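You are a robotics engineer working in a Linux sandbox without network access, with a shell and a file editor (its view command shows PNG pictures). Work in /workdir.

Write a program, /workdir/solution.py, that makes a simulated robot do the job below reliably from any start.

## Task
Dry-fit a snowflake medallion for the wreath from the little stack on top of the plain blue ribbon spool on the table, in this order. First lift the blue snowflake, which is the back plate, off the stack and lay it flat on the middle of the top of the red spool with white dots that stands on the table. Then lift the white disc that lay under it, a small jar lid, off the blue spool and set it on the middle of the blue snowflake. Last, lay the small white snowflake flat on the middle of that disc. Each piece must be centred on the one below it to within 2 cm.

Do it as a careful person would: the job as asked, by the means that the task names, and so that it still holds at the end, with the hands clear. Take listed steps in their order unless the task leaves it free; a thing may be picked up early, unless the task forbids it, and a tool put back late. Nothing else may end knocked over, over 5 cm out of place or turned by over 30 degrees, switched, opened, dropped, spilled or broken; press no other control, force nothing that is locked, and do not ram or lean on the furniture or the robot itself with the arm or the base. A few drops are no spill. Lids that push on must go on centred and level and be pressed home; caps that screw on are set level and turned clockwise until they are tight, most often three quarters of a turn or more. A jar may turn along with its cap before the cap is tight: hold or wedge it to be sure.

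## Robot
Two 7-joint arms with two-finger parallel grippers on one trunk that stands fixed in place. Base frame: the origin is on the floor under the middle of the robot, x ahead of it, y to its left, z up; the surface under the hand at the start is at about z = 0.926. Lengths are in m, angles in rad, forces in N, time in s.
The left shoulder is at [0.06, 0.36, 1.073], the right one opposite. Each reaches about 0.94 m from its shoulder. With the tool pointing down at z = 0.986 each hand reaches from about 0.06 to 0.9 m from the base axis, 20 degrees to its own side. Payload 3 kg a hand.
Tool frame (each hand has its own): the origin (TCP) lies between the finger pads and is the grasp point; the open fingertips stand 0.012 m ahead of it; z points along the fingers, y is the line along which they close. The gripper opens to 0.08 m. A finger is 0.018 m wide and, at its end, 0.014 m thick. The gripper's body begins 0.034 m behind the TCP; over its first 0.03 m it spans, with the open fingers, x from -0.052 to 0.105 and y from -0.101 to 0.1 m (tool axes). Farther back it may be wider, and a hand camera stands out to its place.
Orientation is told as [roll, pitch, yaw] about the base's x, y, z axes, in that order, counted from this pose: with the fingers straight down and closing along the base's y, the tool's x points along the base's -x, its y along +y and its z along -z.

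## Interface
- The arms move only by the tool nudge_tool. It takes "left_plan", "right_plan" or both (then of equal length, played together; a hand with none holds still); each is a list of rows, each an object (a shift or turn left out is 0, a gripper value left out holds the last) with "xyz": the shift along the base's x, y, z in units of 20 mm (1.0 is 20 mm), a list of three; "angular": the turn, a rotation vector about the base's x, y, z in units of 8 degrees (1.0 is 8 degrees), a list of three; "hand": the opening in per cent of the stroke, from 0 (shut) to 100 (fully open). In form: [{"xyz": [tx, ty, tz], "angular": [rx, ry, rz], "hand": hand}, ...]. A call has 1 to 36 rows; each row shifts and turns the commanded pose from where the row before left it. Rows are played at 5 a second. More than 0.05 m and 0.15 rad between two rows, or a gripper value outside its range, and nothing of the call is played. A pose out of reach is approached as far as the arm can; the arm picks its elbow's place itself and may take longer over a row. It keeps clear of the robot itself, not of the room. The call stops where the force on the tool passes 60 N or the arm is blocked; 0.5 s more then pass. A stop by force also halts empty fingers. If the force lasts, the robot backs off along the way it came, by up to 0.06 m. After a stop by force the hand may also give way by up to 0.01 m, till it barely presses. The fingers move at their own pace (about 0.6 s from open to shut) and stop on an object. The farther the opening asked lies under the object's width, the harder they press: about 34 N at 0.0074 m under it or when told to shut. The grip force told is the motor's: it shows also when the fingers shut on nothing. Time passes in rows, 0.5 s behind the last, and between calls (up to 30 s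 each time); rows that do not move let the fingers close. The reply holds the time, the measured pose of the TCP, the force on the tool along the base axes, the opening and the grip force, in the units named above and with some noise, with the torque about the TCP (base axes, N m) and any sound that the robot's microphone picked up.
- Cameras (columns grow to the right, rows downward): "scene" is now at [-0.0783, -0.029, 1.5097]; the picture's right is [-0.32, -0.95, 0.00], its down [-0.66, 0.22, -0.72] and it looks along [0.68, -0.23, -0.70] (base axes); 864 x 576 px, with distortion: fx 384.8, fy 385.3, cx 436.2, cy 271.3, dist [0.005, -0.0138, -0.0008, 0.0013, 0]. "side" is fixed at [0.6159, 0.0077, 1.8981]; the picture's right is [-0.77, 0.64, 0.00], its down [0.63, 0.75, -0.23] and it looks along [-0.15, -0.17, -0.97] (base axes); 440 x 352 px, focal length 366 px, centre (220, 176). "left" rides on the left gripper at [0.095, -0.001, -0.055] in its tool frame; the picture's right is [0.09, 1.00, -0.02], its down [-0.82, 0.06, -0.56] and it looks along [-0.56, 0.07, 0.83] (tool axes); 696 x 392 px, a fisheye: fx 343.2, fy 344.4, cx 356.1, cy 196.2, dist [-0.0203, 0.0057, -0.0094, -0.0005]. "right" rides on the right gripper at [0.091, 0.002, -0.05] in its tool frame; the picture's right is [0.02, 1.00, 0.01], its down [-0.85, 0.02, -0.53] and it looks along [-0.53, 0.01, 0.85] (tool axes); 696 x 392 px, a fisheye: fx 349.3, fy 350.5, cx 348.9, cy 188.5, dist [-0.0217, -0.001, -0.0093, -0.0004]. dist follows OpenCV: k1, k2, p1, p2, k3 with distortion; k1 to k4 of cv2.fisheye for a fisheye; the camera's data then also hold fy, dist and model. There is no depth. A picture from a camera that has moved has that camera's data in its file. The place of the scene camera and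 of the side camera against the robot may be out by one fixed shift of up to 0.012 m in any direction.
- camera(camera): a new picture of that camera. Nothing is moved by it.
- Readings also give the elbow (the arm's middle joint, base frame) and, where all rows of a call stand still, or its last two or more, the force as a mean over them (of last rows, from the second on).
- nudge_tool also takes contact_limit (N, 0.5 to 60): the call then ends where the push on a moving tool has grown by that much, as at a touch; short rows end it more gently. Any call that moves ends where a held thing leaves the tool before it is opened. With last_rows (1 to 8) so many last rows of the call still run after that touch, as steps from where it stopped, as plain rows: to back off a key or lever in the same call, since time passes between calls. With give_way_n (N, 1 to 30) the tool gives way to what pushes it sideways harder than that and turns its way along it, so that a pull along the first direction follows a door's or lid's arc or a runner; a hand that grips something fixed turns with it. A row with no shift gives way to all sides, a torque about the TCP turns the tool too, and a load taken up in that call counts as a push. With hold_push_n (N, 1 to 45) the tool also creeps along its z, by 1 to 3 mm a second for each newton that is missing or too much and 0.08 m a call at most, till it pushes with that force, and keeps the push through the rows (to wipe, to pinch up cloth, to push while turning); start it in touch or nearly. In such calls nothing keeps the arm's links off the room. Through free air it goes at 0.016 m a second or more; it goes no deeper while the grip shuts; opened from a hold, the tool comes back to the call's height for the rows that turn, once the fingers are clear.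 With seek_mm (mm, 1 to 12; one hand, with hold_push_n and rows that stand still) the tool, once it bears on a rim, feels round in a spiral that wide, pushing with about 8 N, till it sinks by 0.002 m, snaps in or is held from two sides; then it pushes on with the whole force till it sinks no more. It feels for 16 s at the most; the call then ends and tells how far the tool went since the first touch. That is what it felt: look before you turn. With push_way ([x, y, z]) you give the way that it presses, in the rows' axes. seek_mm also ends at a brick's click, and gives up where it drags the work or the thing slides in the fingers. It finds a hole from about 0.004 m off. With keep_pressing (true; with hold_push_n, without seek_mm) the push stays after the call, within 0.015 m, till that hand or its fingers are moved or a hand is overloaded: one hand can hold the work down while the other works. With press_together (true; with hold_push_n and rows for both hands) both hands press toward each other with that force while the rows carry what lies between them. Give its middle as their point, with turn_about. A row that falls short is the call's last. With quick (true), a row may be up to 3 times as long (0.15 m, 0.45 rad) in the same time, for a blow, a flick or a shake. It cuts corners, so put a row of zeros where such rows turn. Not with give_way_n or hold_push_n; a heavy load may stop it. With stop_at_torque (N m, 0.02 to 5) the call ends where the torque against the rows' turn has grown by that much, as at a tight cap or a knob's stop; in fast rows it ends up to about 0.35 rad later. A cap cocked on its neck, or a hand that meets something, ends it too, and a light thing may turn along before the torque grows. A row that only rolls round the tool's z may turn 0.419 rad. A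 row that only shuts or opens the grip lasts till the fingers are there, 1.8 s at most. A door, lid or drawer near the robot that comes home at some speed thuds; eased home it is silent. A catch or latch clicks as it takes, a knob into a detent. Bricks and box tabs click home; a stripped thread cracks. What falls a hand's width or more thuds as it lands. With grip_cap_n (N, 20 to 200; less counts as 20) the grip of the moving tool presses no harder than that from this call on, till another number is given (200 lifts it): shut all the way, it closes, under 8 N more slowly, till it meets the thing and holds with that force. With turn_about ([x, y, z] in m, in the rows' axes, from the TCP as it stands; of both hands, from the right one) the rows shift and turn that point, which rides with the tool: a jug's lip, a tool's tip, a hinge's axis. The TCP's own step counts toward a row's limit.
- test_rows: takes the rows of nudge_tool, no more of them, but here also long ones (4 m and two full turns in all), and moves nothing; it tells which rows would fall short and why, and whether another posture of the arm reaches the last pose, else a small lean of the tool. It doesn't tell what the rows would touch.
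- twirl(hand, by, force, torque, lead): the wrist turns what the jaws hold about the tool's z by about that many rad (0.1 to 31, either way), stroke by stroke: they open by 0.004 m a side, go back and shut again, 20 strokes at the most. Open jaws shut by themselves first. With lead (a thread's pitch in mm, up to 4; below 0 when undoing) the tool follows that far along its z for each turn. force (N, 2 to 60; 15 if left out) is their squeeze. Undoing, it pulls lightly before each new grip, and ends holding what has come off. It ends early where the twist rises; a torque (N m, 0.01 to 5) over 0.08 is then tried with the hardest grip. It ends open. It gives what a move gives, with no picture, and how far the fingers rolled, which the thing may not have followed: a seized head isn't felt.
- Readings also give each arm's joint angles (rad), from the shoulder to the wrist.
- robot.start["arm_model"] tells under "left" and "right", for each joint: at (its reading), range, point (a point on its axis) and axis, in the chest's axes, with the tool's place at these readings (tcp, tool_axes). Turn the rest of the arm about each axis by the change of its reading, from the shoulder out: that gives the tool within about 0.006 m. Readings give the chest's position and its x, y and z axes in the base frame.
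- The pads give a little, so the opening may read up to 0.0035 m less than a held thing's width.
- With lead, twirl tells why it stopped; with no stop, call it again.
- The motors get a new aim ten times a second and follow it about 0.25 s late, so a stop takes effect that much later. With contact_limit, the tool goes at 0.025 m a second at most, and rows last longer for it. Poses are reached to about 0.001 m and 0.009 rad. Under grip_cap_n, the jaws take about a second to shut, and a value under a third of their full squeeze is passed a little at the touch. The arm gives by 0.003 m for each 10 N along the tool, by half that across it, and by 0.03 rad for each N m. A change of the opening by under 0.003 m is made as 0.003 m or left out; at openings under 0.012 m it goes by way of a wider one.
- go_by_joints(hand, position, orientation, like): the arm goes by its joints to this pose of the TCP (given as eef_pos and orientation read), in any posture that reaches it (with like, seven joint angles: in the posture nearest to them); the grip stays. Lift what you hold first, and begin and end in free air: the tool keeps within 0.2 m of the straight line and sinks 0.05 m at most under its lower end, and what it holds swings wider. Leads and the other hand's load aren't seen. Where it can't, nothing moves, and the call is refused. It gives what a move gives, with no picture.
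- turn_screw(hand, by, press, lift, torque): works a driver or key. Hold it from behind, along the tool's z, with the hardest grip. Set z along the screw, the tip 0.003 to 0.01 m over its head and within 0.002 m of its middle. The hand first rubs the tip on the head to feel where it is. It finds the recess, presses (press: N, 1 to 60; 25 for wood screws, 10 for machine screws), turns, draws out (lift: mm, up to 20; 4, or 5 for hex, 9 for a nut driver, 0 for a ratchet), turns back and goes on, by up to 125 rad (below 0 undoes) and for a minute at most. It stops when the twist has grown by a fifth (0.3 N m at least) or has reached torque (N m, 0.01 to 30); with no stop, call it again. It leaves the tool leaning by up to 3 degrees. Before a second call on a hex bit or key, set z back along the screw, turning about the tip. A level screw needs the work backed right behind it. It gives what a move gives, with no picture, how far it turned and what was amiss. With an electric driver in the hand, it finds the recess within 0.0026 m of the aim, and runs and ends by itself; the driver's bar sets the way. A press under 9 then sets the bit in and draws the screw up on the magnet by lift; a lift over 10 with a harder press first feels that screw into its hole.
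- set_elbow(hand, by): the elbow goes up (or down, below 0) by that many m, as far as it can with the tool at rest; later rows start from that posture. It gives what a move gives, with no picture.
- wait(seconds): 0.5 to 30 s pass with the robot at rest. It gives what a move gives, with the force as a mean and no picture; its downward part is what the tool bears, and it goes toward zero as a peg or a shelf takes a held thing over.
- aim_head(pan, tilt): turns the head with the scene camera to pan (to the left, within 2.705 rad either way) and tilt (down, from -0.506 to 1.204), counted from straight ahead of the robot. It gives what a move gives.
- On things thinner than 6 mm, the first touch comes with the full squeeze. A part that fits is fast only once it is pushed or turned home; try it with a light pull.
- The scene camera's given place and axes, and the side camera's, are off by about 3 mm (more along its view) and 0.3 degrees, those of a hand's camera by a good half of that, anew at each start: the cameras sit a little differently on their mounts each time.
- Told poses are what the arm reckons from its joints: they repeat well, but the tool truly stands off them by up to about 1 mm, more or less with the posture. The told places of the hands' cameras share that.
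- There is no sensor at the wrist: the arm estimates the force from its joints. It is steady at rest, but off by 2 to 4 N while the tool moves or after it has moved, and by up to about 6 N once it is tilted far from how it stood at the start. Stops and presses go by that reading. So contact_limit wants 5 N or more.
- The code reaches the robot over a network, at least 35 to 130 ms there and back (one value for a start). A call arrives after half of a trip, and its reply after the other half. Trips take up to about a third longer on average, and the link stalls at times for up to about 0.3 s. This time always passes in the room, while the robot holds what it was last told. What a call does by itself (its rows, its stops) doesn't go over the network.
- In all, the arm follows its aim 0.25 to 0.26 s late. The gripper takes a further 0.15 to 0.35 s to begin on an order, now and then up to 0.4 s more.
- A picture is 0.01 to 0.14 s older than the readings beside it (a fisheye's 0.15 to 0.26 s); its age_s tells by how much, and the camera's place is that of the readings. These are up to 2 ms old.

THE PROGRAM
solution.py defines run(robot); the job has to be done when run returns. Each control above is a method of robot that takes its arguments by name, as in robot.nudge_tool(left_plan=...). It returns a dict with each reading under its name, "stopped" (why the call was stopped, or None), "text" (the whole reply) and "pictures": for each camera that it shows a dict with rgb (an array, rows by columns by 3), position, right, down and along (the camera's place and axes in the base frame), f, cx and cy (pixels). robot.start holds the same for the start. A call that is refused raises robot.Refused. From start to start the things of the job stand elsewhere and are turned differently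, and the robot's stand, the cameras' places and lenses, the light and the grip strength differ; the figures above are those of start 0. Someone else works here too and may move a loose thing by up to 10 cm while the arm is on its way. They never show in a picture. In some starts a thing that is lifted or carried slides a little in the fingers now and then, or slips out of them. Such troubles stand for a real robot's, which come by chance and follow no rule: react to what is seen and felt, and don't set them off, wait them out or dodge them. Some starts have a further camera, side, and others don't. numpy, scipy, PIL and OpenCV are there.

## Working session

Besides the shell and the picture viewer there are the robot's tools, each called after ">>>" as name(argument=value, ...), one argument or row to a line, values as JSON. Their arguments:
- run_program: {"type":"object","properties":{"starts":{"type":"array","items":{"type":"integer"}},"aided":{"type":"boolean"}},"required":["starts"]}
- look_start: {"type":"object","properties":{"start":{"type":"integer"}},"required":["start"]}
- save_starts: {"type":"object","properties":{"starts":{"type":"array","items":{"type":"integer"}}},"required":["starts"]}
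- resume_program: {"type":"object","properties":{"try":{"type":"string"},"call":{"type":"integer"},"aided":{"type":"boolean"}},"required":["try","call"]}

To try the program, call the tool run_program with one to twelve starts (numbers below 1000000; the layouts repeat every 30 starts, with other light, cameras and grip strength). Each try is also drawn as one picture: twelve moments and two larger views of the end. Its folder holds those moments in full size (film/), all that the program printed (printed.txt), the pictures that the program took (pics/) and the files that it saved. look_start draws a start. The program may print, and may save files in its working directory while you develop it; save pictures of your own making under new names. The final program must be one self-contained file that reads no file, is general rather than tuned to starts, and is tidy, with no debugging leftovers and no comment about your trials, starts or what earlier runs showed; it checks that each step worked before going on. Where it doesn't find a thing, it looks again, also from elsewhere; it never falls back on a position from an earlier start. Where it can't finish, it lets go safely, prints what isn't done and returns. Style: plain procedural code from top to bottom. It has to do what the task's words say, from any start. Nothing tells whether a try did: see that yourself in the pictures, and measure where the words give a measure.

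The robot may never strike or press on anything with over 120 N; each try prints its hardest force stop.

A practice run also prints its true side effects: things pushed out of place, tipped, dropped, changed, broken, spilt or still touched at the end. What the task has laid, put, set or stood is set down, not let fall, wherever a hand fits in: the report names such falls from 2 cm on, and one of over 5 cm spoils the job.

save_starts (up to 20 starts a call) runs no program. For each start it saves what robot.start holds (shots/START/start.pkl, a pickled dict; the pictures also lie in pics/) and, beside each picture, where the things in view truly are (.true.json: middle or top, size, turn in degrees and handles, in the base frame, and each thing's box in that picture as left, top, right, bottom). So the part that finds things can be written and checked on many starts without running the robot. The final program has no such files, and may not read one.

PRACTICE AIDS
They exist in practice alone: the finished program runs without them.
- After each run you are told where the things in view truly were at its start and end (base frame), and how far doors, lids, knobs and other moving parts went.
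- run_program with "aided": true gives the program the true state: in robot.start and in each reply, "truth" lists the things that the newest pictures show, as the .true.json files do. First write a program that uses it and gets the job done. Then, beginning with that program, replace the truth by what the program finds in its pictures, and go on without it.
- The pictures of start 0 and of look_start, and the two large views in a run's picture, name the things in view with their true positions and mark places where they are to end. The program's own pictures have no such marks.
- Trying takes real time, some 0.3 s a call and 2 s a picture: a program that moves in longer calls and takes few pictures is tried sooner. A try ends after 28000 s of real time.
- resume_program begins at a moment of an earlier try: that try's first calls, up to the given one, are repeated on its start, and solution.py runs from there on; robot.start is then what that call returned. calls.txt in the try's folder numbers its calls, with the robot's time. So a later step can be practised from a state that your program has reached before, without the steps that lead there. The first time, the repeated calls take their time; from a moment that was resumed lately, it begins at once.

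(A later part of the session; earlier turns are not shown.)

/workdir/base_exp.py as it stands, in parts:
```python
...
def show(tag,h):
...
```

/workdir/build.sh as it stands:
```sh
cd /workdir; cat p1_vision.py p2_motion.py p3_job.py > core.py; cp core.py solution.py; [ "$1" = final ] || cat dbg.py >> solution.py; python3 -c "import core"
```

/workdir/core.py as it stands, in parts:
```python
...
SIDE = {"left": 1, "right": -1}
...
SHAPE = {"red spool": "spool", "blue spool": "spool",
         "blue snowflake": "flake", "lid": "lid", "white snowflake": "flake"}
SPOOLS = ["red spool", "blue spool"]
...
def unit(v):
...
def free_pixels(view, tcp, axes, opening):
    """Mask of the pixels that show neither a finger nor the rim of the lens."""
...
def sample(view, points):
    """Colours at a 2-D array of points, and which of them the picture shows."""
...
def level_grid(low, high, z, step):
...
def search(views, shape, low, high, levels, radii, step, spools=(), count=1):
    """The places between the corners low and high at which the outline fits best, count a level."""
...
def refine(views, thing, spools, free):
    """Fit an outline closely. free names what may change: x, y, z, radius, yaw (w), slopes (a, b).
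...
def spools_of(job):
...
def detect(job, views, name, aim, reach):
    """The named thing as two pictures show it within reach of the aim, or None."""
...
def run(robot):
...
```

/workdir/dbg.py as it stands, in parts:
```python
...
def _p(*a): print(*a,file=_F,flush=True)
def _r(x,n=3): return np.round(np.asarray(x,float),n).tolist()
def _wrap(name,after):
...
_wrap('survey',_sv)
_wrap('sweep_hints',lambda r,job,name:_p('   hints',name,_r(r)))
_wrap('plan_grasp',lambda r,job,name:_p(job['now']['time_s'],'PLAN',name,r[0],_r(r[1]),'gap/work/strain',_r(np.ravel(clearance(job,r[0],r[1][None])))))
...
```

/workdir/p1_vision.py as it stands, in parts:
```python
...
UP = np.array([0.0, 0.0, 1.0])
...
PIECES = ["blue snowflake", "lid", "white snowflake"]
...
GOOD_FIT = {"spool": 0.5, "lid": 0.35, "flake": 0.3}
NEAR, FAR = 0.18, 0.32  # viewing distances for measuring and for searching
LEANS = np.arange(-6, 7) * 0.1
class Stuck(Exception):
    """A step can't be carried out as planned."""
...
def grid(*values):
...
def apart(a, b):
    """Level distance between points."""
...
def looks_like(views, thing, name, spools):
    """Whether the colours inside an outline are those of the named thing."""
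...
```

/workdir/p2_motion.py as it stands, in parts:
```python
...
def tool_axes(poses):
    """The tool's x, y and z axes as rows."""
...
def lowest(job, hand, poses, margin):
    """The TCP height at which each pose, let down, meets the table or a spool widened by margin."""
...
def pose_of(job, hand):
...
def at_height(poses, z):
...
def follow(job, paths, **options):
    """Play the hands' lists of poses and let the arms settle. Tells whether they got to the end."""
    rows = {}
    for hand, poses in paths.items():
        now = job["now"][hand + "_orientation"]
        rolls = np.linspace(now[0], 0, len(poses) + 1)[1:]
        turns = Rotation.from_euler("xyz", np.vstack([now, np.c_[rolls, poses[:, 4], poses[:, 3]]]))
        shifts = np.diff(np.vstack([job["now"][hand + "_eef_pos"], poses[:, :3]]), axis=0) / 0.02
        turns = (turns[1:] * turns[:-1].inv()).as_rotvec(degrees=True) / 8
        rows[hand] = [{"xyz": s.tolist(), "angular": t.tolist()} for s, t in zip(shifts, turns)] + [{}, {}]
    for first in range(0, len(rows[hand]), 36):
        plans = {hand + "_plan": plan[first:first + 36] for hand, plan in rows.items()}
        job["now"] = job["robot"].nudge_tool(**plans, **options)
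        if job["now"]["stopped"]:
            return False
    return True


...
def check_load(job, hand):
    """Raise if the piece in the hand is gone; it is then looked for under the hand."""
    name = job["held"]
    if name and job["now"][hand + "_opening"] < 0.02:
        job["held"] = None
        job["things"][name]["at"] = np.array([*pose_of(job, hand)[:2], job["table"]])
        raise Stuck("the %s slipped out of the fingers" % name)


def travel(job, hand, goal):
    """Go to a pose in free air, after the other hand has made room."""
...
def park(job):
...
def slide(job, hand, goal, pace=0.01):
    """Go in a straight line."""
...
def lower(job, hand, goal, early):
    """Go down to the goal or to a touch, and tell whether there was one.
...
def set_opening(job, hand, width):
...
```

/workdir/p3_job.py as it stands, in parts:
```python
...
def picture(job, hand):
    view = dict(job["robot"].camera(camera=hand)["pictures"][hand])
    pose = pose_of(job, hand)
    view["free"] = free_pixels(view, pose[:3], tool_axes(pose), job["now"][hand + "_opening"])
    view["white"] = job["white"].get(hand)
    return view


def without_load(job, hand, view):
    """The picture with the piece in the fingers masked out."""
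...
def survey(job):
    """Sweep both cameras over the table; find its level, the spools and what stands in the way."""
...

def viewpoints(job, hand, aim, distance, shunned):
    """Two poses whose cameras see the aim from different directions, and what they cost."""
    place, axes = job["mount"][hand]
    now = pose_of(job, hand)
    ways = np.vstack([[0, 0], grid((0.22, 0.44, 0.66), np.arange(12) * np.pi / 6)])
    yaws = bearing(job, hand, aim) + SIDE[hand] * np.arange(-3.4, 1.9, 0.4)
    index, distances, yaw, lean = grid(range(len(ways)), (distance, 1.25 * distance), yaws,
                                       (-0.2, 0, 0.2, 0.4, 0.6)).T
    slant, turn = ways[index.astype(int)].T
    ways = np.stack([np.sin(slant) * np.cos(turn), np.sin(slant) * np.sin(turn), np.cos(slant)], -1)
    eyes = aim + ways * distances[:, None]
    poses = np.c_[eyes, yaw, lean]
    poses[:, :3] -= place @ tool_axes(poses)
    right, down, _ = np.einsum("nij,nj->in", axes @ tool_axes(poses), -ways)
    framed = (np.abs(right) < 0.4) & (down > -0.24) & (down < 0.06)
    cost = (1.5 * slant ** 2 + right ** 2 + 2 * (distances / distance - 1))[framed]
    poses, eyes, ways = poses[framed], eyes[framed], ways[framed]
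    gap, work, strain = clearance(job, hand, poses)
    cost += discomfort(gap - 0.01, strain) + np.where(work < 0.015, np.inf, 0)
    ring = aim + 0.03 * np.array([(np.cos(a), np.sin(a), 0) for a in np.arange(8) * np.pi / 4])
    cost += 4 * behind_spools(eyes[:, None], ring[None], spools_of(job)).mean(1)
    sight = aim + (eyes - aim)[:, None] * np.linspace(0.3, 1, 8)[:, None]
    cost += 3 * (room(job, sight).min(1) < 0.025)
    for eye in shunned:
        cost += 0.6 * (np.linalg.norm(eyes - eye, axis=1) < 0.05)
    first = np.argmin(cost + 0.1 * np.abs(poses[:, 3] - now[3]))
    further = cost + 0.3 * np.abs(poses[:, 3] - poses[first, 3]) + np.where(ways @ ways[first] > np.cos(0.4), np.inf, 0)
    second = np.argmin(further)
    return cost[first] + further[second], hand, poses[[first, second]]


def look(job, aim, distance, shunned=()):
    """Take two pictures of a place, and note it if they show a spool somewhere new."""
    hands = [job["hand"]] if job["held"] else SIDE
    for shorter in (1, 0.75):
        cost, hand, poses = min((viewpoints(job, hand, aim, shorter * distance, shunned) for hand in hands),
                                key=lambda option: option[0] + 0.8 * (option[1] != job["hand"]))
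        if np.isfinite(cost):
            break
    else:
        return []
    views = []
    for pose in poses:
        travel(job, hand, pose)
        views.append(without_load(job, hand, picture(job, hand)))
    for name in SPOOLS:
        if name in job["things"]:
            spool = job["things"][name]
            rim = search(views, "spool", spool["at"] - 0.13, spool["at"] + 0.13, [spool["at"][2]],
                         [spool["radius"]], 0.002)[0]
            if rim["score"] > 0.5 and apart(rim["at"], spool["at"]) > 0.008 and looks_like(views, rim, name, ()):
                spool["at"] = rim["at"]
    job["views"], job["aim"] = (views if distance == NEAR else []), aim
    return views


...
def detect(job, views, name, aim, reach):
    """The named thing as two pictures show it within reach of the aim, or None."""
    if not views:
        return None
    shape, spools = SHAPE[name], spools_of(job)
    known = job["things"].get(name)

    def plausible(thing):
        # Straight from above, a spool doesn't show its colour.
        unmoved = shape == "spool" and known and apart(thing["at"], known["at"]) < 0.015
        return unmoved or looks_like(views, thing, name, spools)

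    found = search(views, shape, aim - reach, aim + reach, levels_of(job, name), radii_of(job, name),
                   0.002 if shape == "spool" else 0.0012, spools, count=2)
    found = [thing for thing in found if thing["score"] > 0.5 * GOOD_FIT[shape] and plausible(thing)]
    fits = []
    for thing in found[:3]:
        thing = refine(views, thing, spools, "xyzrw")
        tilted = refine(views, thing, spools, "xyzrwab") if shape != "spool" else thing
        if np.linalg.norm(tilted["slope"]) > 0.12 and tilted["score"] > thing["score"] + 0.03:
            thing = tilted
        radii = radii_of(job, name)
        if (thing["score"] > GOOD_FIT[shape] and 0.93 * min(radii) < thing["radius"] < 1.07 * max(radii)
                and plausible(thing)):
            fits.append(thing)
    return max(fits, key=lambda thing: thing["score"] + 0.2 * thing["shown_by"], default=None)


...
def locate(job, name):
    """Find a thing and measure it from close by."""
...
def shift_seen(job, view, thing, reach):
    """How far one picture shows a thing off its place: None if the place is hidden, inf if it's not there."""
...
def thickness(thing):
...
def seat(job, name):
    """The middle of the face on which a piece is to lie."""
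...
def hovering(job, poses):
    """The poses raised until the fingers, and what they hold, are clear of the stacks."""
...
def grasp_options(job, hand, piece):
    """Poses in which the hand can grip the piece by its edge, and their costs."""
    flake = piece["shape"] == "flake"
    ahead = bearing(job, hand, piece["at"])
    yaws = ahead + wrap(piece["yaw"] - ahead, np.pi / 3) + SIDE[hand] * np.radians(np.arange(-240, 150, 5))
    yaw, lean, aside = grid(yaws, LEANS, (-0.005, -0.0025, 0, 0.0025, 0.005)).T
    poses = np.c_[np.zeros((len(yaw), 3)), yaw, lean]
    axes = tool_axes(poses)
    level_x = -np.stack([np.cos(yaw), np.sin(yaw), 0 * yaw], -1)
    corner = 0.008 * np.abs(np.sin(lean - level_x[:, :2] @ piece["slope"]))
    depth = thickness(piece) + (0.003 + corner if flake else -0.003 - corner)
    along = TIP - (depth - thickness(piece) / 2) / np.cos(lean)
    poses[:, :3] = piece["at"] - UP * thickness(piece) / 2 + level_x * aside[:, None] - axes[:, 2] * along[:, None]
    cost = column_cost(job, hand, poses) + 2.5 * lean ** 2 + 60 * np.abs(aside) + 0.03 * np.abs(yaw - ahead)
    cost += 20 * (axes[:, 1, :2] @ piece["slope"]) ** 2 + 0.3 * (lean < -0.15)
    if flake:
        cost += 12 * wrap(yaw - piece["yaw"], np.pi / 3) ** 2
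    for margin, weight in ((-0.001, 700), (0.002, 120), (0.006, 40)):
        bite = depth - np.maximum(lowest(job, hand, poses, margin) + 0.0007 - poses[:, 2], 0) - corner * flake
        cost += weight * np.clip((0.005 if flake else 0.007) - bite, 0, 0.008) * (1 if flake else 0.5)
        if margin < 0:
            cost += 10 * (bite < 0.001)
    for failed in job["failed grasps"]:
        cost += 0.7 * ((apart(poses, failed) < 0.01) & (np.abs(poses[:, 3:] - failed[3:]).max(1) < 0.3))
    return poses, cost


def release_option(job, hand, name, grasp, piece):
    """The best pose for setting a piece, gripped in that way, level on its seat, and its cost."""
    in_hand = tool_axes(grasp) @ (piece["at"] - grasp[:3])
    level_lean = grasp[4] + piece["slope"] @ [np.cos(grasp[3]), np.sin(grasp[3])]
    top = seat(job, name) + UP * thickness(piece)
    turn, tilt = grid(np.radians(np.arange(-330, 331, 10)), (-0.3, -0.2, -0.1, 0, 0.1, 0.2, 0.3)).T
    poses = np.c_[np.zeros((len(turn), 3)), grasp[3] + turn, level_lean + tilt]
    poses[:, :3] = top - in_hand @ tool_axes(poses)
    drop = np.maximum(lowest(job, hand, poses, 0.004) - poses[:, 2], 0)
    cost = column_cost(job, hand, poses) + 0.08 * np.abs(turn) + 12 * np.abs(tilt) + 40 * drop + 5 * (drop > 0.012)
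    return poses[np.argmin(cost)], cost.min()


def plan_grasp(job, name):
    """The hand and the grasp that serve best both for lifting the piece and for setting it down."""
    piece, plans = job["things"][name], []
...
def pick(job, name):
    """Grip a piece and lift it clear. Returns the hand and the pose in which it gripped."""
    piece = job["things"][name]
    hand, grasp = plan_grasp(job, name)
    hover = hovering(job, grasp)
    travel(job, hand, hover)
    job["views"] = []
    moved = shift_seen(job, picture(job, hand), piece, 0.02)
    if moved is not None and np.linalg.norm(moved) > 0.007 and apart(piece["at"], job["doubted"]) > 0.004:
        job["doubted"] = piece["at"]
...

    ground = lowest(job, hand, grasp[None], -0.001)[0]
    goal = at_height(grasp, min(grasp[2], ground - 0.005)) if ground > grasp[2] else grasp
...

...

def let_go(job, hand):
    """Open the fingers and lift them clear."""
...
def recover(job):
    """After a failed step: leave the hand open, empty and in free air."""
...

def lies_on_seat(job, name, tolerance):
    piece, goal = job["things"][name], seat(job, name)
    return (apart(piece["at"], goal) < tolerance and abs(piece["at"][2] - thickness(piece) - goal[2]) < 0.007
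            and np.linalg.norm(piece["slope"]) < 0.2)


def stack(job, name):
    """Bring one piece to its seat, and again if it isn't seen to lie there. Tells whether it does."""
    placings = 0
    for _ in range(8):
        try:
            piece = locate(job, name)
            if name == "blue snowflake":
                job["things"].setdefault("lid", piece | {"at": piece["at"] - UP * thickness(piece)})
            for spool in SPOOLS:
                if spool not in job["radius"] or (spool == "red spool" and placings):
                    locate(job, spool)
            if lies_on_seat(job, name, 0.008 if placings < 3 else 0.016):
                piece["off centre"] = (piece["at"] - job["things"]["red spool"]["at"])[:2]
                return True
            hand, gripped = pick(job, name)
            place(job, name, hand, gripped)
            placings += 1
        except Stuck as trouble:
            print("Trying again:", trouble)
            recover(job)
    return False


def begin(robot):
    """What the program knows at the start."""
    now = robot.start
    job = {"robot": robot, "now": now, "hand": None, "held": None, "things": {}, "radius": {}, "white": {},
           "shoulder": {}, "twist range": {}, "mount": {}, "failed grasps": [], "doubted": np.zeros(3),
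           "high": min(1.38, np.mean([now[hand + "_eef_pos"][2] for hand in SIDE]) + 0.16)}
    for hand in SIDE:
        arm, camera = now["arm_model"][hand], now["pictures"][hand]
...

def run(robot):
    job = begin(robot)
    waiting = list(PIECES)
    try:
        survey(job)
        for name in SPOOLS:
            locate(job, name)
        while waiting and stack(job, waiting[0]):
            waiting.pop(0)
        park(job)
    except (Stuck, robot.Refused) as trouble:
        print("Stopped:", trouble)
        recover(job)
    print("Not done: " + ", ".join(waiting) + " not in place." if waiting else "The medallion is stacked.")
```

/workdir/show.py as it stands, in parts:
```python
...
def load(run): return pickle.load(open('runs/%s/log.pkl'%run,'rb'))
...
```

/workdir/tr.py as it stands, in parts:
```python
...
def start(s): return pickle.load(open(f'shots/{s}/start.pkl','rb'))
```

View /tmp/s.png

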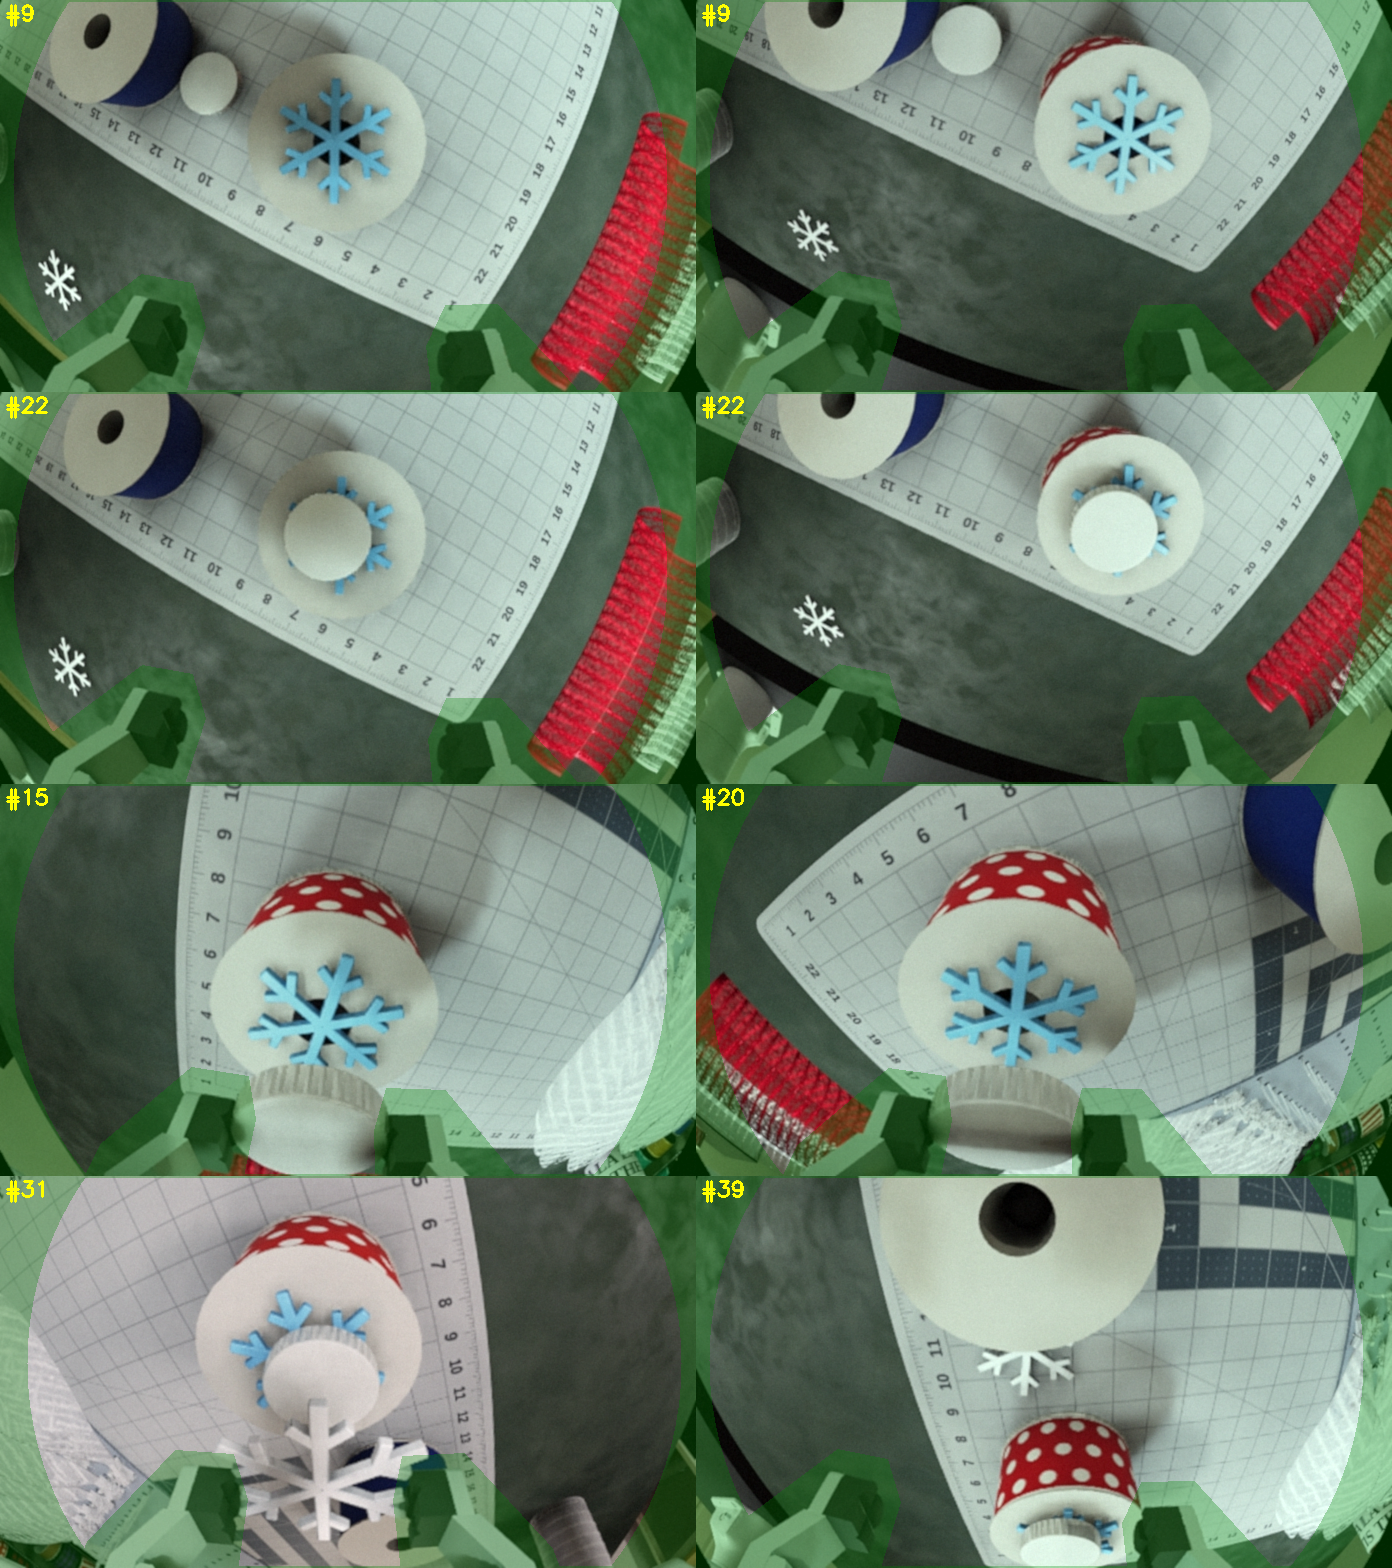

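```bash
cd /workdir && cat tr.py; nproc; cat > cal.py <<'EOF'
import sys,pickle,numpy as np,cv2,time
from core import *
import tr,show
N={"red spool":"spare dotted ribbon spool","blue spool":"spare plain ribbon spool","blue snowflake":"blue snowflake ornament","lid":"white jar lid","white snowflake":"white snowflake ornament"}
def camera_axes(view):
    return np.array([view["right"], view["down"], view["along"]])
def corrected(view, error):
    axes = camera_axes(view)
    right, down, along = Rotation.from_rotvec(error[3:]).as_matrix() @ axes
    return view | {"position": view["position"] + error[:3] @ axes, "right": right, "down": down, "along": along}
def mount_error(views, table, verbose=False):
    step = 0.001
    plane = level_grid((0.35, -0.6), (1.0, 0.6), table, step)
    images, masks = [], []
    for view in views:
        rgb, seen = sample(view, plane)
        light = cv2.GaussianBlur(np.log(rgb.mean(-1) + 10), (0, 0), 1.2)
        images.append(np.clip(128 + 400 * (light - cv2.GaussianBlur(light, (0, 0), 5)), 0, 255).astype(np.uint8))
        masks.append(ndimage.minimum_filter(seen, 31))
    marks = cv2.goodFeaturesToTrack(images[0], 400, 0.005, 15, mask=(masks[0] & (sum(masks) > 3)).astype(np.uint8), blockSize=11)
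    rays, shown = [], []
    for view, image, mask in zip(views, images, masks):
        there, ok, _ = cv2.calcOpticalFlowPyrLK(images[0], image, marks, None, winSize=(25, 25), maxLevel=1)
        alike = [np.corrcoef(cv2.getRectSubPix(images[0], (25, 25), tuple(a)).ravel(), cv2.getRectSubPix(image, (25, 25), tuple(b)).ravel())[0, 1] for a, b in zip(marks[:, 0].tolist(), there[:, 0].tolist())]
        shown.append((ok[:, 0] > 0) & (np.array(alike) > 0.75) & (cv2.remap(mask.astype(np.uint8), there, None, cv2.INTER_NEAREST)[:, 0] > 0))
        points = plane[0, 0] + np.c_[there[:, 0, ::-1] * step, np.zeros(len(there))]
        rays.append(unit(points - view["position"]) @ camera_axes(view).T)
    rays, shown = np.array(rays), np.array(shown)
    keep = shown.sum(0) >= 4
    rays, shown = rays[:, keep], shown[:, keep]
    spread = np.array([0.002] * 3 + [0.003] * 3)
    def misses(values):
        moved = [corrected(view, values * spread) for view in views]
        eyes = np.array([view["position"] for view in moved])[:, None, :, None]
        ways = rays @ np.array([camera_axes(view) for view in moved])
        across = (np.eye(3) - ways[..., None] * ways[..., None, :]) * shown[..., None, None]
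        points = np.linalg.solve(across.sum(0), (across @ eyes).sum(0))
        return np.append(across @ (points - eyes) / 0.0005, values)
    fit = optimize.least_squares(misses, np.zeros(6), loss="cauchy", f_scale=0.7)
    if verbose: print('   marks', keep.sum(), 'obs', shown.sum(), 'med res mm', np.round(np.median(np.linalg.norm(fit.fun[:-6].reshape(*shown.shape,3),axis=-1)[shown])*0.5,2), 'err', np.round(fit.x*spread*1000,1))
    return fit.x * spread
def job(run):
    s=int(run.split('start')[1]); L=show.load(run); st=tr.start(s)
    _,sweep,table,_=L[0]; err={}; out=[]
    for h in SIDE:
        v=dict(st['pictures'][h]); ax=Rotation.from_euler("xyz", st[h + "_orientation"]).as_matrix() * [-1, 1, -1]
        v['free']=free_pixels(v,np.array(st[h+'_eef_pos']),ax.T,0.08)
        err[h]=mount_error([v]+sweep[h],table,True)
    for e in L:
        if e[0]!='detect': continue
        _,name,views,aim,reach,J,T=e
        if reach>0.15 or name in SPOOLS or not views: continue
        h='left' if abs(views[0]['f']-sweep['left'][0]['f'])<1e-6 else 'right'
        T=T[N[name]]; top=np.array([*T['centre'][:2],T['centre'][2]+T['size'][2]/2])
        if T['tilt']>5: continue
        th={'shape':SHAPE[name],'at':top,'radius':T['size'][0]/2,'yaw':0,'slope':np.zeros(2)}
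        a=detect(J,views,name,top,0.02); b=detect(J,[corrected(v,err[h]) for v in views],name,top,0.02)
        if a and b: out.append(np.r_[a['at']-top,b['at']-top]*1000)
    out=np.array(out); print(run,'rms before',np.round(np.sqrt((out[:,:3]**2).mean(0)),1),'after',np.round(np.sqrt((out[:,3:]**2).mean(0)),1),flush=True)
if __name__=='__main__':
    import glob
    for r in sorted(glob.glob('runs/011_*')): job(r[5:])
EOF
time python3 cal.py 2>&1 | grep -v Warn
```

```text
import json,glob,pickle
def truth(s):
    d={}
    for f in glob.glob(f'shots/{s}/pics/*.true.json'):
        for t in json.load(open(f))['things']: d[t['name']]=t
    return d
def start(s): return pickle.load(open(f'shots/{s}/start.pkl','rb'))
2
   marks 288 obs 1878 med res mm 0.31 err [ 4.1 -1.  -5.1  4.   0.5  0.5]
   marks 226 obs 1428 med res mm 0.38 err [ 3.8  1.3  0.2  0.5  4.3 -2.7]
011_start1 rms before [1.2 1.5 1. ] after [1.6 1.  0.8]
  c /= stddev[:, None]
  c /= stddev[None, :]
   marks 293 obs 2092 med res mm 0.47 err [ -9.3 -21.7  44.3   1.3   2.2  -2.6]
   marks 275 obs 1847 med res mm 0.29 err [ 2.3  0.5  0.2  0.5  2.2 -0. ]
011_start10 rms before [1.5 0.3 0.9] after [0.5 0.5 1.2]
   marks 199 obs 1507 med res mm 0.37 err [ 1.6  1.5  0.3 -0.9  4.  -0.5]
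   marks 222 obs 1425 med res mm 0.47 err [ -5.6  10.8 -25.2  -1.4  -1.1  -2.3]
011_start11 rms before [1.  0.1 0.7] after [ 4.1 13.   5.8]
   marks 191 obs 1246 med res mm 0.43 err [ 0.5  0.8 -1.2 -2.6 -4.3  2.9]
   marks 119 obs 786 med res mm 0.55 err [ 2.  -1.5 -0.5  0.2  1.8  2.8]
011_start12 rms before [1.1 1.2 1.2] after [0.2 1.  1.2]
   marks 214 obs 1412 med res mm 0.4 err [ 2.5  0.9  0.3  4.3 -1.7  0.6]
   marks 218 obs 1465 med res mm 0.38 err [ 13.5 -14.3  36.2  -3.1  -1.6   3.1]
011_start13 rms before [1.6 2.1 2.4] after [1.  0.4 1.4]
   marks 275 obs 1847 med res mm 0.45 err [ 0.6 -4.1  7.2  2.6 -0.1  3.5]
   marks 136 obs 927 med res mm 0.66 err [ 4.8 -0.7  7.3 -3.   1.4  1.9]
011_start17 rms before [1.5 0.4 0.9] after [2.8 2.8 4.7]
   marks 214 obs 1462 med res mm 0.35 err [ 5.4  2.4 -7.2  1.3 -0.9  2.8]
   marks 257 obs 1790 med res mm 0.4 err [ -8.4   7.6 -27.6   0.6   1.1   1.1]
011_start2 rms before [0.7 1.1 0.8] after [ 6.3  7.8 11.4]
   marks 157 obs 1032 med res mm 0.57 err [-0.8 -2.2 10.1  1.6  0.2  0.5]
   marks 147 obs 968 med res mm 0.52 err [ -5.2  10.6 -25.6  -0.1   0.2   2.6]
011_start20 rms before [1.  1.2 1.8] after [2.3 4.  9.8]
   marks 214 obs 1524 med res mm 0.51 err [ 4.7  3.4 -1.5  1.2 -1.4 -1.5]
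   marks 247 obs 1630 med res mm 0.39 err [ -5.1   8.9 -21.8   2.8  -0.6   0.6]
011_start24 rms before [0.3 0.3 0.4] after [ 3.2  8.  13.1]
   marks 194 obs 1508 med res mm 0.34 err [ 0.2 -4.   3.4 -2.8 -1.1  1.2]
   marks 180 obs 1382 med res mm 0.4 err [ -0.1   2.6 -10.   -0.4   0.4   0.6]
011_start3 rms before [1.  1.8 1. ] after [1.4 2.8 4.9]
   marks 187 obs 1462 med res mm 0.45 err [ 14.1  10.  -28.3   0.3   3.6  -0.8]
   marks 188 obs 1213 med res mm 0.37 err [ 0.5  0.6 -1.1  1.6  0.7  4.4]
011_start5 rms before [3.2 2.4 0.3] after [ 5.5  8.2 14.9]
   marks 192 obs 1340 med res mm 0.45 err [ 4.3  0.7  0.5  0.8 -1.3 -1.4]
   marks 161 obs 1010 med res mm 0.46 err [ 0.3  2.5 -3.5  1.6 -2.1  2.2]
011_start9 rms before [2.4 1.9 2.5] after [1.3 1.9 1.3]
real	1m26.529s
user	1m27.711s
sys	0m3.544s
```

```bash
cd /workdir && cat > t4.py <<'EOF'
import glob,sys
from core import *
import show
from cal import N
for r in sorted(glob.glob(sys.argv[1])):
    L=show.load(r[5:]); line=r[5:]
    for name,under in (('lid','blue snowflake'),('white snowflake','lid'),('white snowflake','blue snowflake')):
        e=[e for e in L if e[0]=='detect' and e[1]==name][-1]
        _,_,views,aim,reach,J,T=e
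        t=T[N[under]]; top=np.array([*t['centre'][:2],t['centre'][2]+t['size'][2]/2])
        k=J['things'][under]; sp=spools_of(J)
        c=search(views,k['shape'],k['at']-0.03,k['at']+0.03,[k['at'][2]],[k['radius']],0.001,sp,count=2)
        f=refine(views,c[0],sp,'xyw')
        line+=' | %s sc %.2f/%.2f next %.2f err %s'%(under[:4],c[0]['score'],f['score'],c[1]['score'],np.round((f['at']-top)[:2]*1000,1))
    print(line)
EOF
python3 t4.py 'runs/011_*'
```

```text
011_start1 | blue sc 0.10/0.13 next 0.06 err [0.4 1.2] | lid sc 0.29/0.23 next 0.25 err [ 24.4 -14.5] | blue sc 0.28/0.17 next 0.08 err [4.4 4.5]
011_start10 | blue sc 0.10/0.08 next 0.08 err [30.8 15. ] | lid sc 0.34/0.21 next 0.33 err [26.1 -2.6] | blue sc 0.27/0.18 next 0.11 err [ 2.3 -0.9]
011_start11 | blue sc 0.11/0.09 next 0.09 err [19.9 28.9] | lid sc 0.40/0.27 next 0.29 err [ 3.9 23. ] | blue sc 0.22/0.05 next 0.09 err [ 4.7 -4.3]
011_start12 | blue sc 0.12/0.10 next 0.12 err [25.6 20.1] | lid sc 0.38/0.31 next 0.34 err [-14.6  20.8] | blue sc 0.25/0.16 next 0.09 err [-5.1 -1.2]
011_start13 | blue sc 0.09/0.06 next 0.08 err [26.4 21.7] | lid sc 0.31/0.17 next 0.26 err [21.2 -3. ] | blue sc 0.23/0.24 next 0.10 err [-9.3  2.4]
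011_start17 | blue sc 0.14/0.16 next 0.09 err [-2.1  0.4] | lid sc 0.39/0.24 next 0.26 err [ 5.3 24.7] | blue sc 0.26/0.13 next 0.06 err [ 6.6 -7.1]
011_start2 | blue sc 0.12/0.11 next 0.09 err [0.7 0.4] | lid sc 0.32/0.28 next 0.29 err [-26.   11.1] | blue sc 0.23/0.12 next 0.07 err [0.9 3.9]
011_start20 | blue sc 0.11/0.12 next 0.11 err [-0.5  0.9] | lid sc 0.34/0.18 next 0.29 err [15.4 21.3] | blue sc 0.25/0.05 next 0.08 err [-4.5  9.5]
011_start24 | blue sc 0.13/0.10 next 0.09 err [26.7 25.8] | lid sc 0.39/0.29 next 0.34 err [23.   4.2] | blue sc 0.28/0.24 next 0.10 err [-0.2 -6.1]
011_start3 | blue sc 0.12/0.11 next 0.10 err [29.4  6.4] | lid sc 0.32/0.28 next 0.31 err [24.8  8.7] | blue sc 0.24/0.25 next 0.12 err [-1.4  7.1]
011_start5 | blue sc 0.10/0.12 next 0.09 err [ 28.7 -19.8] | lid sc 0.38/0.29 next 0.26 err [24.3 12. ] | blue sc 0.23/0.20 next 0.06 err [-2.2 -1.5]
011_start9 | blue sc 0.08/0.07 next 0.08 err [-27.3 -13.7] | lid sc 0.28/0.25 next 0.25 err [27.7  2. ] | blue sc 0.29/0.21 next 0.08 err [-1.5  2.9]
```

```bash
cd /workdir && cp core.py v1.py && python3 - <<'EOF'
import re
s=open('p3_job.py').read()
def rep(a,b):
    global s
    assert s.count(a)==1,(a,s.count(a))
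    s=s.replace(a,b)
def cut(a,b,new):
    global s
    i=s.index(a); j=s.index(b,i)
    s=s[:i]+new+s[j:]
rep('''    pose = pose_of(job, hand)
    view["free"]''','''    pose = pose_of(job, hand)
    view["position"] = view["position"] + job["mount error"][hand] @ tool_axes(pose)
    view["free"]''')
rep('''def viewpoints(job, hand, aim, distance, shunned):
    """Two poses whose cameras see the aim from different directions, and what they cost."""
    place, axes = job["mount"][hand]
    now = pose_of(job, hand)
''','''def viewpoints(job, hand, aim, distance):
    """Poses whose camera has the aim in view, the camera's places, and what the poses cost."""
    place, axes = job["mount"][hand]
''')
rep("    poses, eyes, ways = poses[framed], eyes[framed], ways[framed]\n","    poses, eyes = poses[framed], eyes[framed]\n")
cut("    for eye in shunned:\n","def look(",'''    return poses, eyes, cost


def calibrate(job, hand):
    """Find how a camera truly sits on its bracket: turned about itself, it must see a spool at the same spot."""
    options = []
    for spool in spools_of(job):
        poses, eyes, cost = viewpoints(job, hand, spool["at"], NEAR)
        first, second = np.nonzero((eyes[:, None] == eyes).all(-1))
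        turn = np.abs(poses[first, 3] - poses[second, 3])
        total = (cost[first] + cost[second] + np.where(np.abs(turn - 2.4) < 1.3, 0.5 * (turn - 2.4) ** 2, np.inf)
                 + 0.1 * np.abs(poses[first, 3] - pose_of(job, hand)[3]))
        best = np.argmin(total)
        options.append((total[best], spool, poses[[first[best], second[best]]]))
    for cost, spool, poses in sorted(options, key=lambda option: option[0]):
        rims = []
        for pose in poses if np.isfinite(cost) else ():
            travel(job, hand, pose)
            views = [picture(job, hand)]
            rim = search(views, "spool", spool["at"] - 0.015, spool["at"] + 0.015, [spool["at"][2]],
                         spool["radius"] + np.arange(-0.003, 0.004, 0.001), 0.001)[0]
            rims.append(refine(views, rim, (), "xyr"))
        if rims and min(rim["score"] for rim in rims) > FAINT_FIT:
            before, after = tool_axes(poses)[..., :2]
            job["mount error"][hand] = np.linalg.pinv((after - before).T) @ (rims[0]["at"] - rims[1]["at"])[:2]
            return


def view_pair(job, hand, aim, distance, shunned):
    """Two poses whose cameras see the aim from different directions, and what they cost."""
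    poses, eyes, cost = viewpoints(job, hand, aim, distance)
    for eye in shunned:
        cost += 0.6 * (np.linalg.norm(eyes - eye, axis=1) < 0.05)
    first = np.argmin(cost + 0.1 * np.abs(poses[:, 3] - pose_of(job, hand)[3]))
    alike = unit(eyes - aim) @ unit(eyes[first] - aim) > np.cos(0.4)
    further = cost + 0.3 * np.abs(poses[:, 3] - poses[first, 3]) + np.where(alike, np.inf, 0)
    second = np.argmin(further)
    return cost[first] + further[second], hand, poses[[first, second]]


''')
rep("min((viewpoints(job, hand, aim, shorter","min((view_pair(job, hand, aim, shorter")
cut("    def plausible(thing):","    found = search(views, shape, aim - reach",'''    def convincing(thing, share):
        # Straight from above, a spool shows no colour and only a faint rim.
        if shape == "spool" and known and np.linalg.norm(thing["at"] - known["at"]) < 0.015:
            return thing["score"] > share * FAINT_FIT
        return thing["score"] > share * GOOD_FIT[shape] and looks_like(views, thing, name, spools)

''')
rep('''if thing["score"] > 0.5 * GOOD_FIT[shape] and plausible(thing)]''','''if convincing(thing, 0.5)]''')
rep('''        if (thing["score"] > GOOD_FIT[shape] and 0.93 * min(radii) < thing["radius"] < 1.07 * max(radii)
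                and plausible(thing)):''','''        if 0.93 * min(radii) < thing["radius"] < 1.07 * max(radii) and convincing(thing, 1):''')
rep('''    yaw, lean, aside = grid(yaws, LEANS, (-0.005, -0.0025, 0, 0.0025, 0.005)).T
''','''    by_the_tips = [-piece["radius"] / 2, piece["radius"] / 2] if flake else []
    yaw, lean, aside = grid(yaws, LEANS, [-0.005, -0.0025, 0, 0.0025, 0.005] + by_the_tips).T
''')
rep('''    in_hand = tool_axes(grasp) @ (piece["at"] - grasp[:3])
    level_lean''','''    in_hand = tool_axes(grasp) @ (piece["at"] - grasp[:3]) * [1, 0, 1]
    level_lean''')
cut("    ground = lowest(job, hand, grasp[None], -0.001)[0]","def let_go(",'''    flake = piece["shape"] == "flake"
    ground = lowest(job, hand, grasp[None], -0.001)[0]
    to_touch = ground > grasp[2] - 0.003 * flake
    goal = at_height(grasp, ground - (0.012 if flake else 0.005)) if to_touch else grasp
    early = max(ground, grasp[2]) + 0.005
    if lower(job, hand, goal, early) and flake and pose_of(job, hand)[2] < early:
        # Nearer to the snowflake the fingers may get further down, as beside the edge of a mat.
        set_opening(job, hand, 1.8 * piece["radius"])
        lower(job, hand, goal, early)
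    width = set_opening(job, hand, 0) if pose_of(job, hand)[2] < early + 0.002 else 0.0
    gripped = pose_of(job, hand)
    if not (1.4 if flake else 1.7) * piece["radius"] < width < 2 * piece["radius"] + 0.005:
        job["failed grasps"].append(grasp)
        raise Stuck("the fingers didn't close on the %s" % name)
    job["held"], job["width"] = name, width
    slide(job, hand, hover)
    check_load(job, hand)
    return hand, gripped


def place(job, name, hand, gripped):
    """Carry the piece over its seat, see that the spool is still there, set it down by touch and let go."""
    piece = job["things"][name]
    measured = False
    for _ in range(4):
        release, cost = release_option(job, hand, name, gripped, piece)
        if not np.isfinite(cost):
            raise Stuck("the red spool is out of the %s hand's reach" % hand)
        travel(job, hand, hovering(job, release))
        if measured:
            break
        spool = dict(job["things"]["red spool"])
        moved = shift_seen(job, without_load(job, hand, picture(job, hand)), spool, 0.02)
        if moved is not None and np.linalg.norm(moved) < 0.007:
            break
        job["views"] = []
        measured = apart(locate(job, "red spool")["at"], spool["at"]) < 0.004
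    if abs(job["now"][hand + "_opening"] - job["width"]) > 0.012:
        raise Stuck("the %s has turned in the fingers" % name)

    rest = max(release[2], lowest(job, hand, release[None], 0.0)[0])
    if not lower(job, hand, at_height(release, rest - 0.014), rest + 0.006):
        raise Stuck("there is nothing under the %s where its seat should be" % name)
    slide(job, hand, at_height(release, pose_of(job, hand)[2] + 0.0009))
    let_go(job, hand)
    piece["at"] = seat(job, name) + UP * thickness(piece)


''')
cut("def lies_on_seat(","def begin(",'''def lies_on_seat(job, name, tolerance):
    """Measure a piece and tell whether it lies level on the middle of its seat."""
    piece = locate(job, name)
    if apart(piece["at"], job["things"]["red spool"]["at"]) > 0.06:
        return False
    spool = locate(job, "red spool")
    piece["off centre"] = (piece["at"] - spool["at"])[:2]
    miss = piece["at"] - UP * thickness(piece) - seat(job, name)
    return np.linalg.norm(miss[:2]) < tolerance and abs(miss[2]) < 0.007 and np.linalg.norm(piece["slope"]) < 0.2


def stack(job):
    """Bring the pieces to their seats in their order, each again until it is seen to lie there."""
    placings = dict.fromkeys(PIECES, 0)
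    setbacks = 0
    while job["done"] < len(PIECES) and setbacks < 14 and max(placings.values()) < 8:
        name = PIECES[job["done"]]
        try:
            if lies_on_seat(job, name, CENTRED if placings[name] < 3 else BARELY_CENTRED):
                job["done"] += 1
                continue
            job["things"].setdefault("lid", {"at": job["things"][name]["at"]})
            hand, gripped = pick(job, name)
            below = PIECES[job["done"] - 1]
            if job["done"] and placings[name] and not lies_on_seat(job, below, BARELY_CENTRED):
                job["done"] -= 1
                raise Stuck("the %s has left its seat" % below)
            place(job, name, hand, gripped)
            placings[name] += 1
        except Stuck as trouble:
            print("Trying again:", trouble)
            setbacks += 1
            recover(job)


''')
rep('''"doubted": np.zeros(3),
''','''"doubted": np.zeros(3),
           "mount error": {hand: np.zeros(3) for hand in SIDE}, "done": 0,
''')
s=s[:s.index("def run(robot):")]+'''def run(robot):
    job = begin(robot)
    try:
        survey(job)
        for hand in ("right", "left"):
            calibrate(job, hand)
        for name in SPOOLS:
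            locate(job, name)
        stack(job)
        park(job)
    except Stuck as trouble:
        print("Stopped:", trouble)
        recover(job)
    waiting = PIECES[job["done"]:]
    print("Not done: " + ", ".join(waiting) + " not in place." if waiting else "The medallion is stacked.")
'''
open('p3_job.py','w').write(s)

s=open('p2_motion.py').read()
rep('''        job["now"] = job["robot"].nudge_tool(**plans, **options)
''','''        try:
            job["now"] = job["robot"].nudge_tool(**plans, **options)
        except job["robot"].Refused as refusal:
            raise Stuck("a move was refused: %s" % refusal)
''')
rep('''    if name and job["now"][hand + "_opening"] < 0.02:''','''    if name and (job["now"][hand + "_opening"] < 0.0005 or "left the tool" in (job["now"]["stopped"] or "")):''')
open('p2_motion.py','w').write(s)

s=open('p1_vision.py').read()
rep('''NEAR, FAR =''','''FAINT_FIT = 0.3
CENTRED, BARELY_CENTRED = 0.010, 0.016
NEAR, FAR =''')
open('p1_vision.py','w').write(s)

s=open('dbg.py').read()
rep("_wrap('sweep_hints'","_wrap('calibrate',lambda r,job,hand:_p(job['now']['time_s'],'CAL',hand,_r(job['mount error'][hand]*1000,1)))\n_wrap('sweep_hints'")
open('dbg.py','w').write(s)
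EOF
bash build.sh; grep -n "job\[\"hand\"\] = " p3_job.py
```

```text
42:    job["hand"] = "right"
```

```bash
cd /workdir && python3 - <<'EOF'
s=open('p3_job.py').read()
def rep(a,b):
    global s
    assert s.count(a)==1,(a,s.count(a))
    s=s.replace(a,b)
rep('''            job["things"].setdefault("lid", {"at": job["things"][name]["at"]})
''','''            job["things"].setdefault("lid", dict(job["things"]["blue snowflake"]))  # it lies under that
''')
rep('''        if rims and min(rim["score"] for rim in rims) > FAINT_FIT:''','''        if rims and min(rim["score"] for rim in rims) > FAINT_FIT and apart(rims[0]["at"], rims[1]["at"]) < 0.015:''')
open('p3_job.py','w').write(s)
EOF
bash build.sh
cat > summ.py <<'EOF'
import glob,sys,re,numpy as np
for r in sorted(glob.glob('runs/%s_*'%sys.argv[1]),key=lambda r:int(r.split('start')[1])):
    t=open(r+'/log.txt').read()
    E=np.array([eval(m) for m in re.findall(r'ERR (\[[^\]]*\])',t)]) if 'ERR' in t else np.zeros((1,3))
    sc={}
    for n,s in re.findall(r"detect#\d+ (.*?) (?:left|right) aim.*'sc', ([\d.]+)",t): sc[n]=min(sc.get(n,1),float(s))
    gaps=[float(g) for g in re.findall(r'gap \[([-\d.]+)\]',t)]
    print(r[5:],'rms',np.round(np.sqrt((E**2).mean(0)),1),'max',np.abs(E).max(0),'CAL',re.findall(r'CAL \w+ (.*)',t),'plans',t.count('PLAN'),'None',len(re.findall(r'detect#.*None',t)),'minsc',list(sc.values()),'gap',min(gaps,default=None))
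    for l in t.split('\n'):
        if re.search('SOUND|STOP|!!',l): print('      ',l[:150])
EOF
```

```text
(no output)
```

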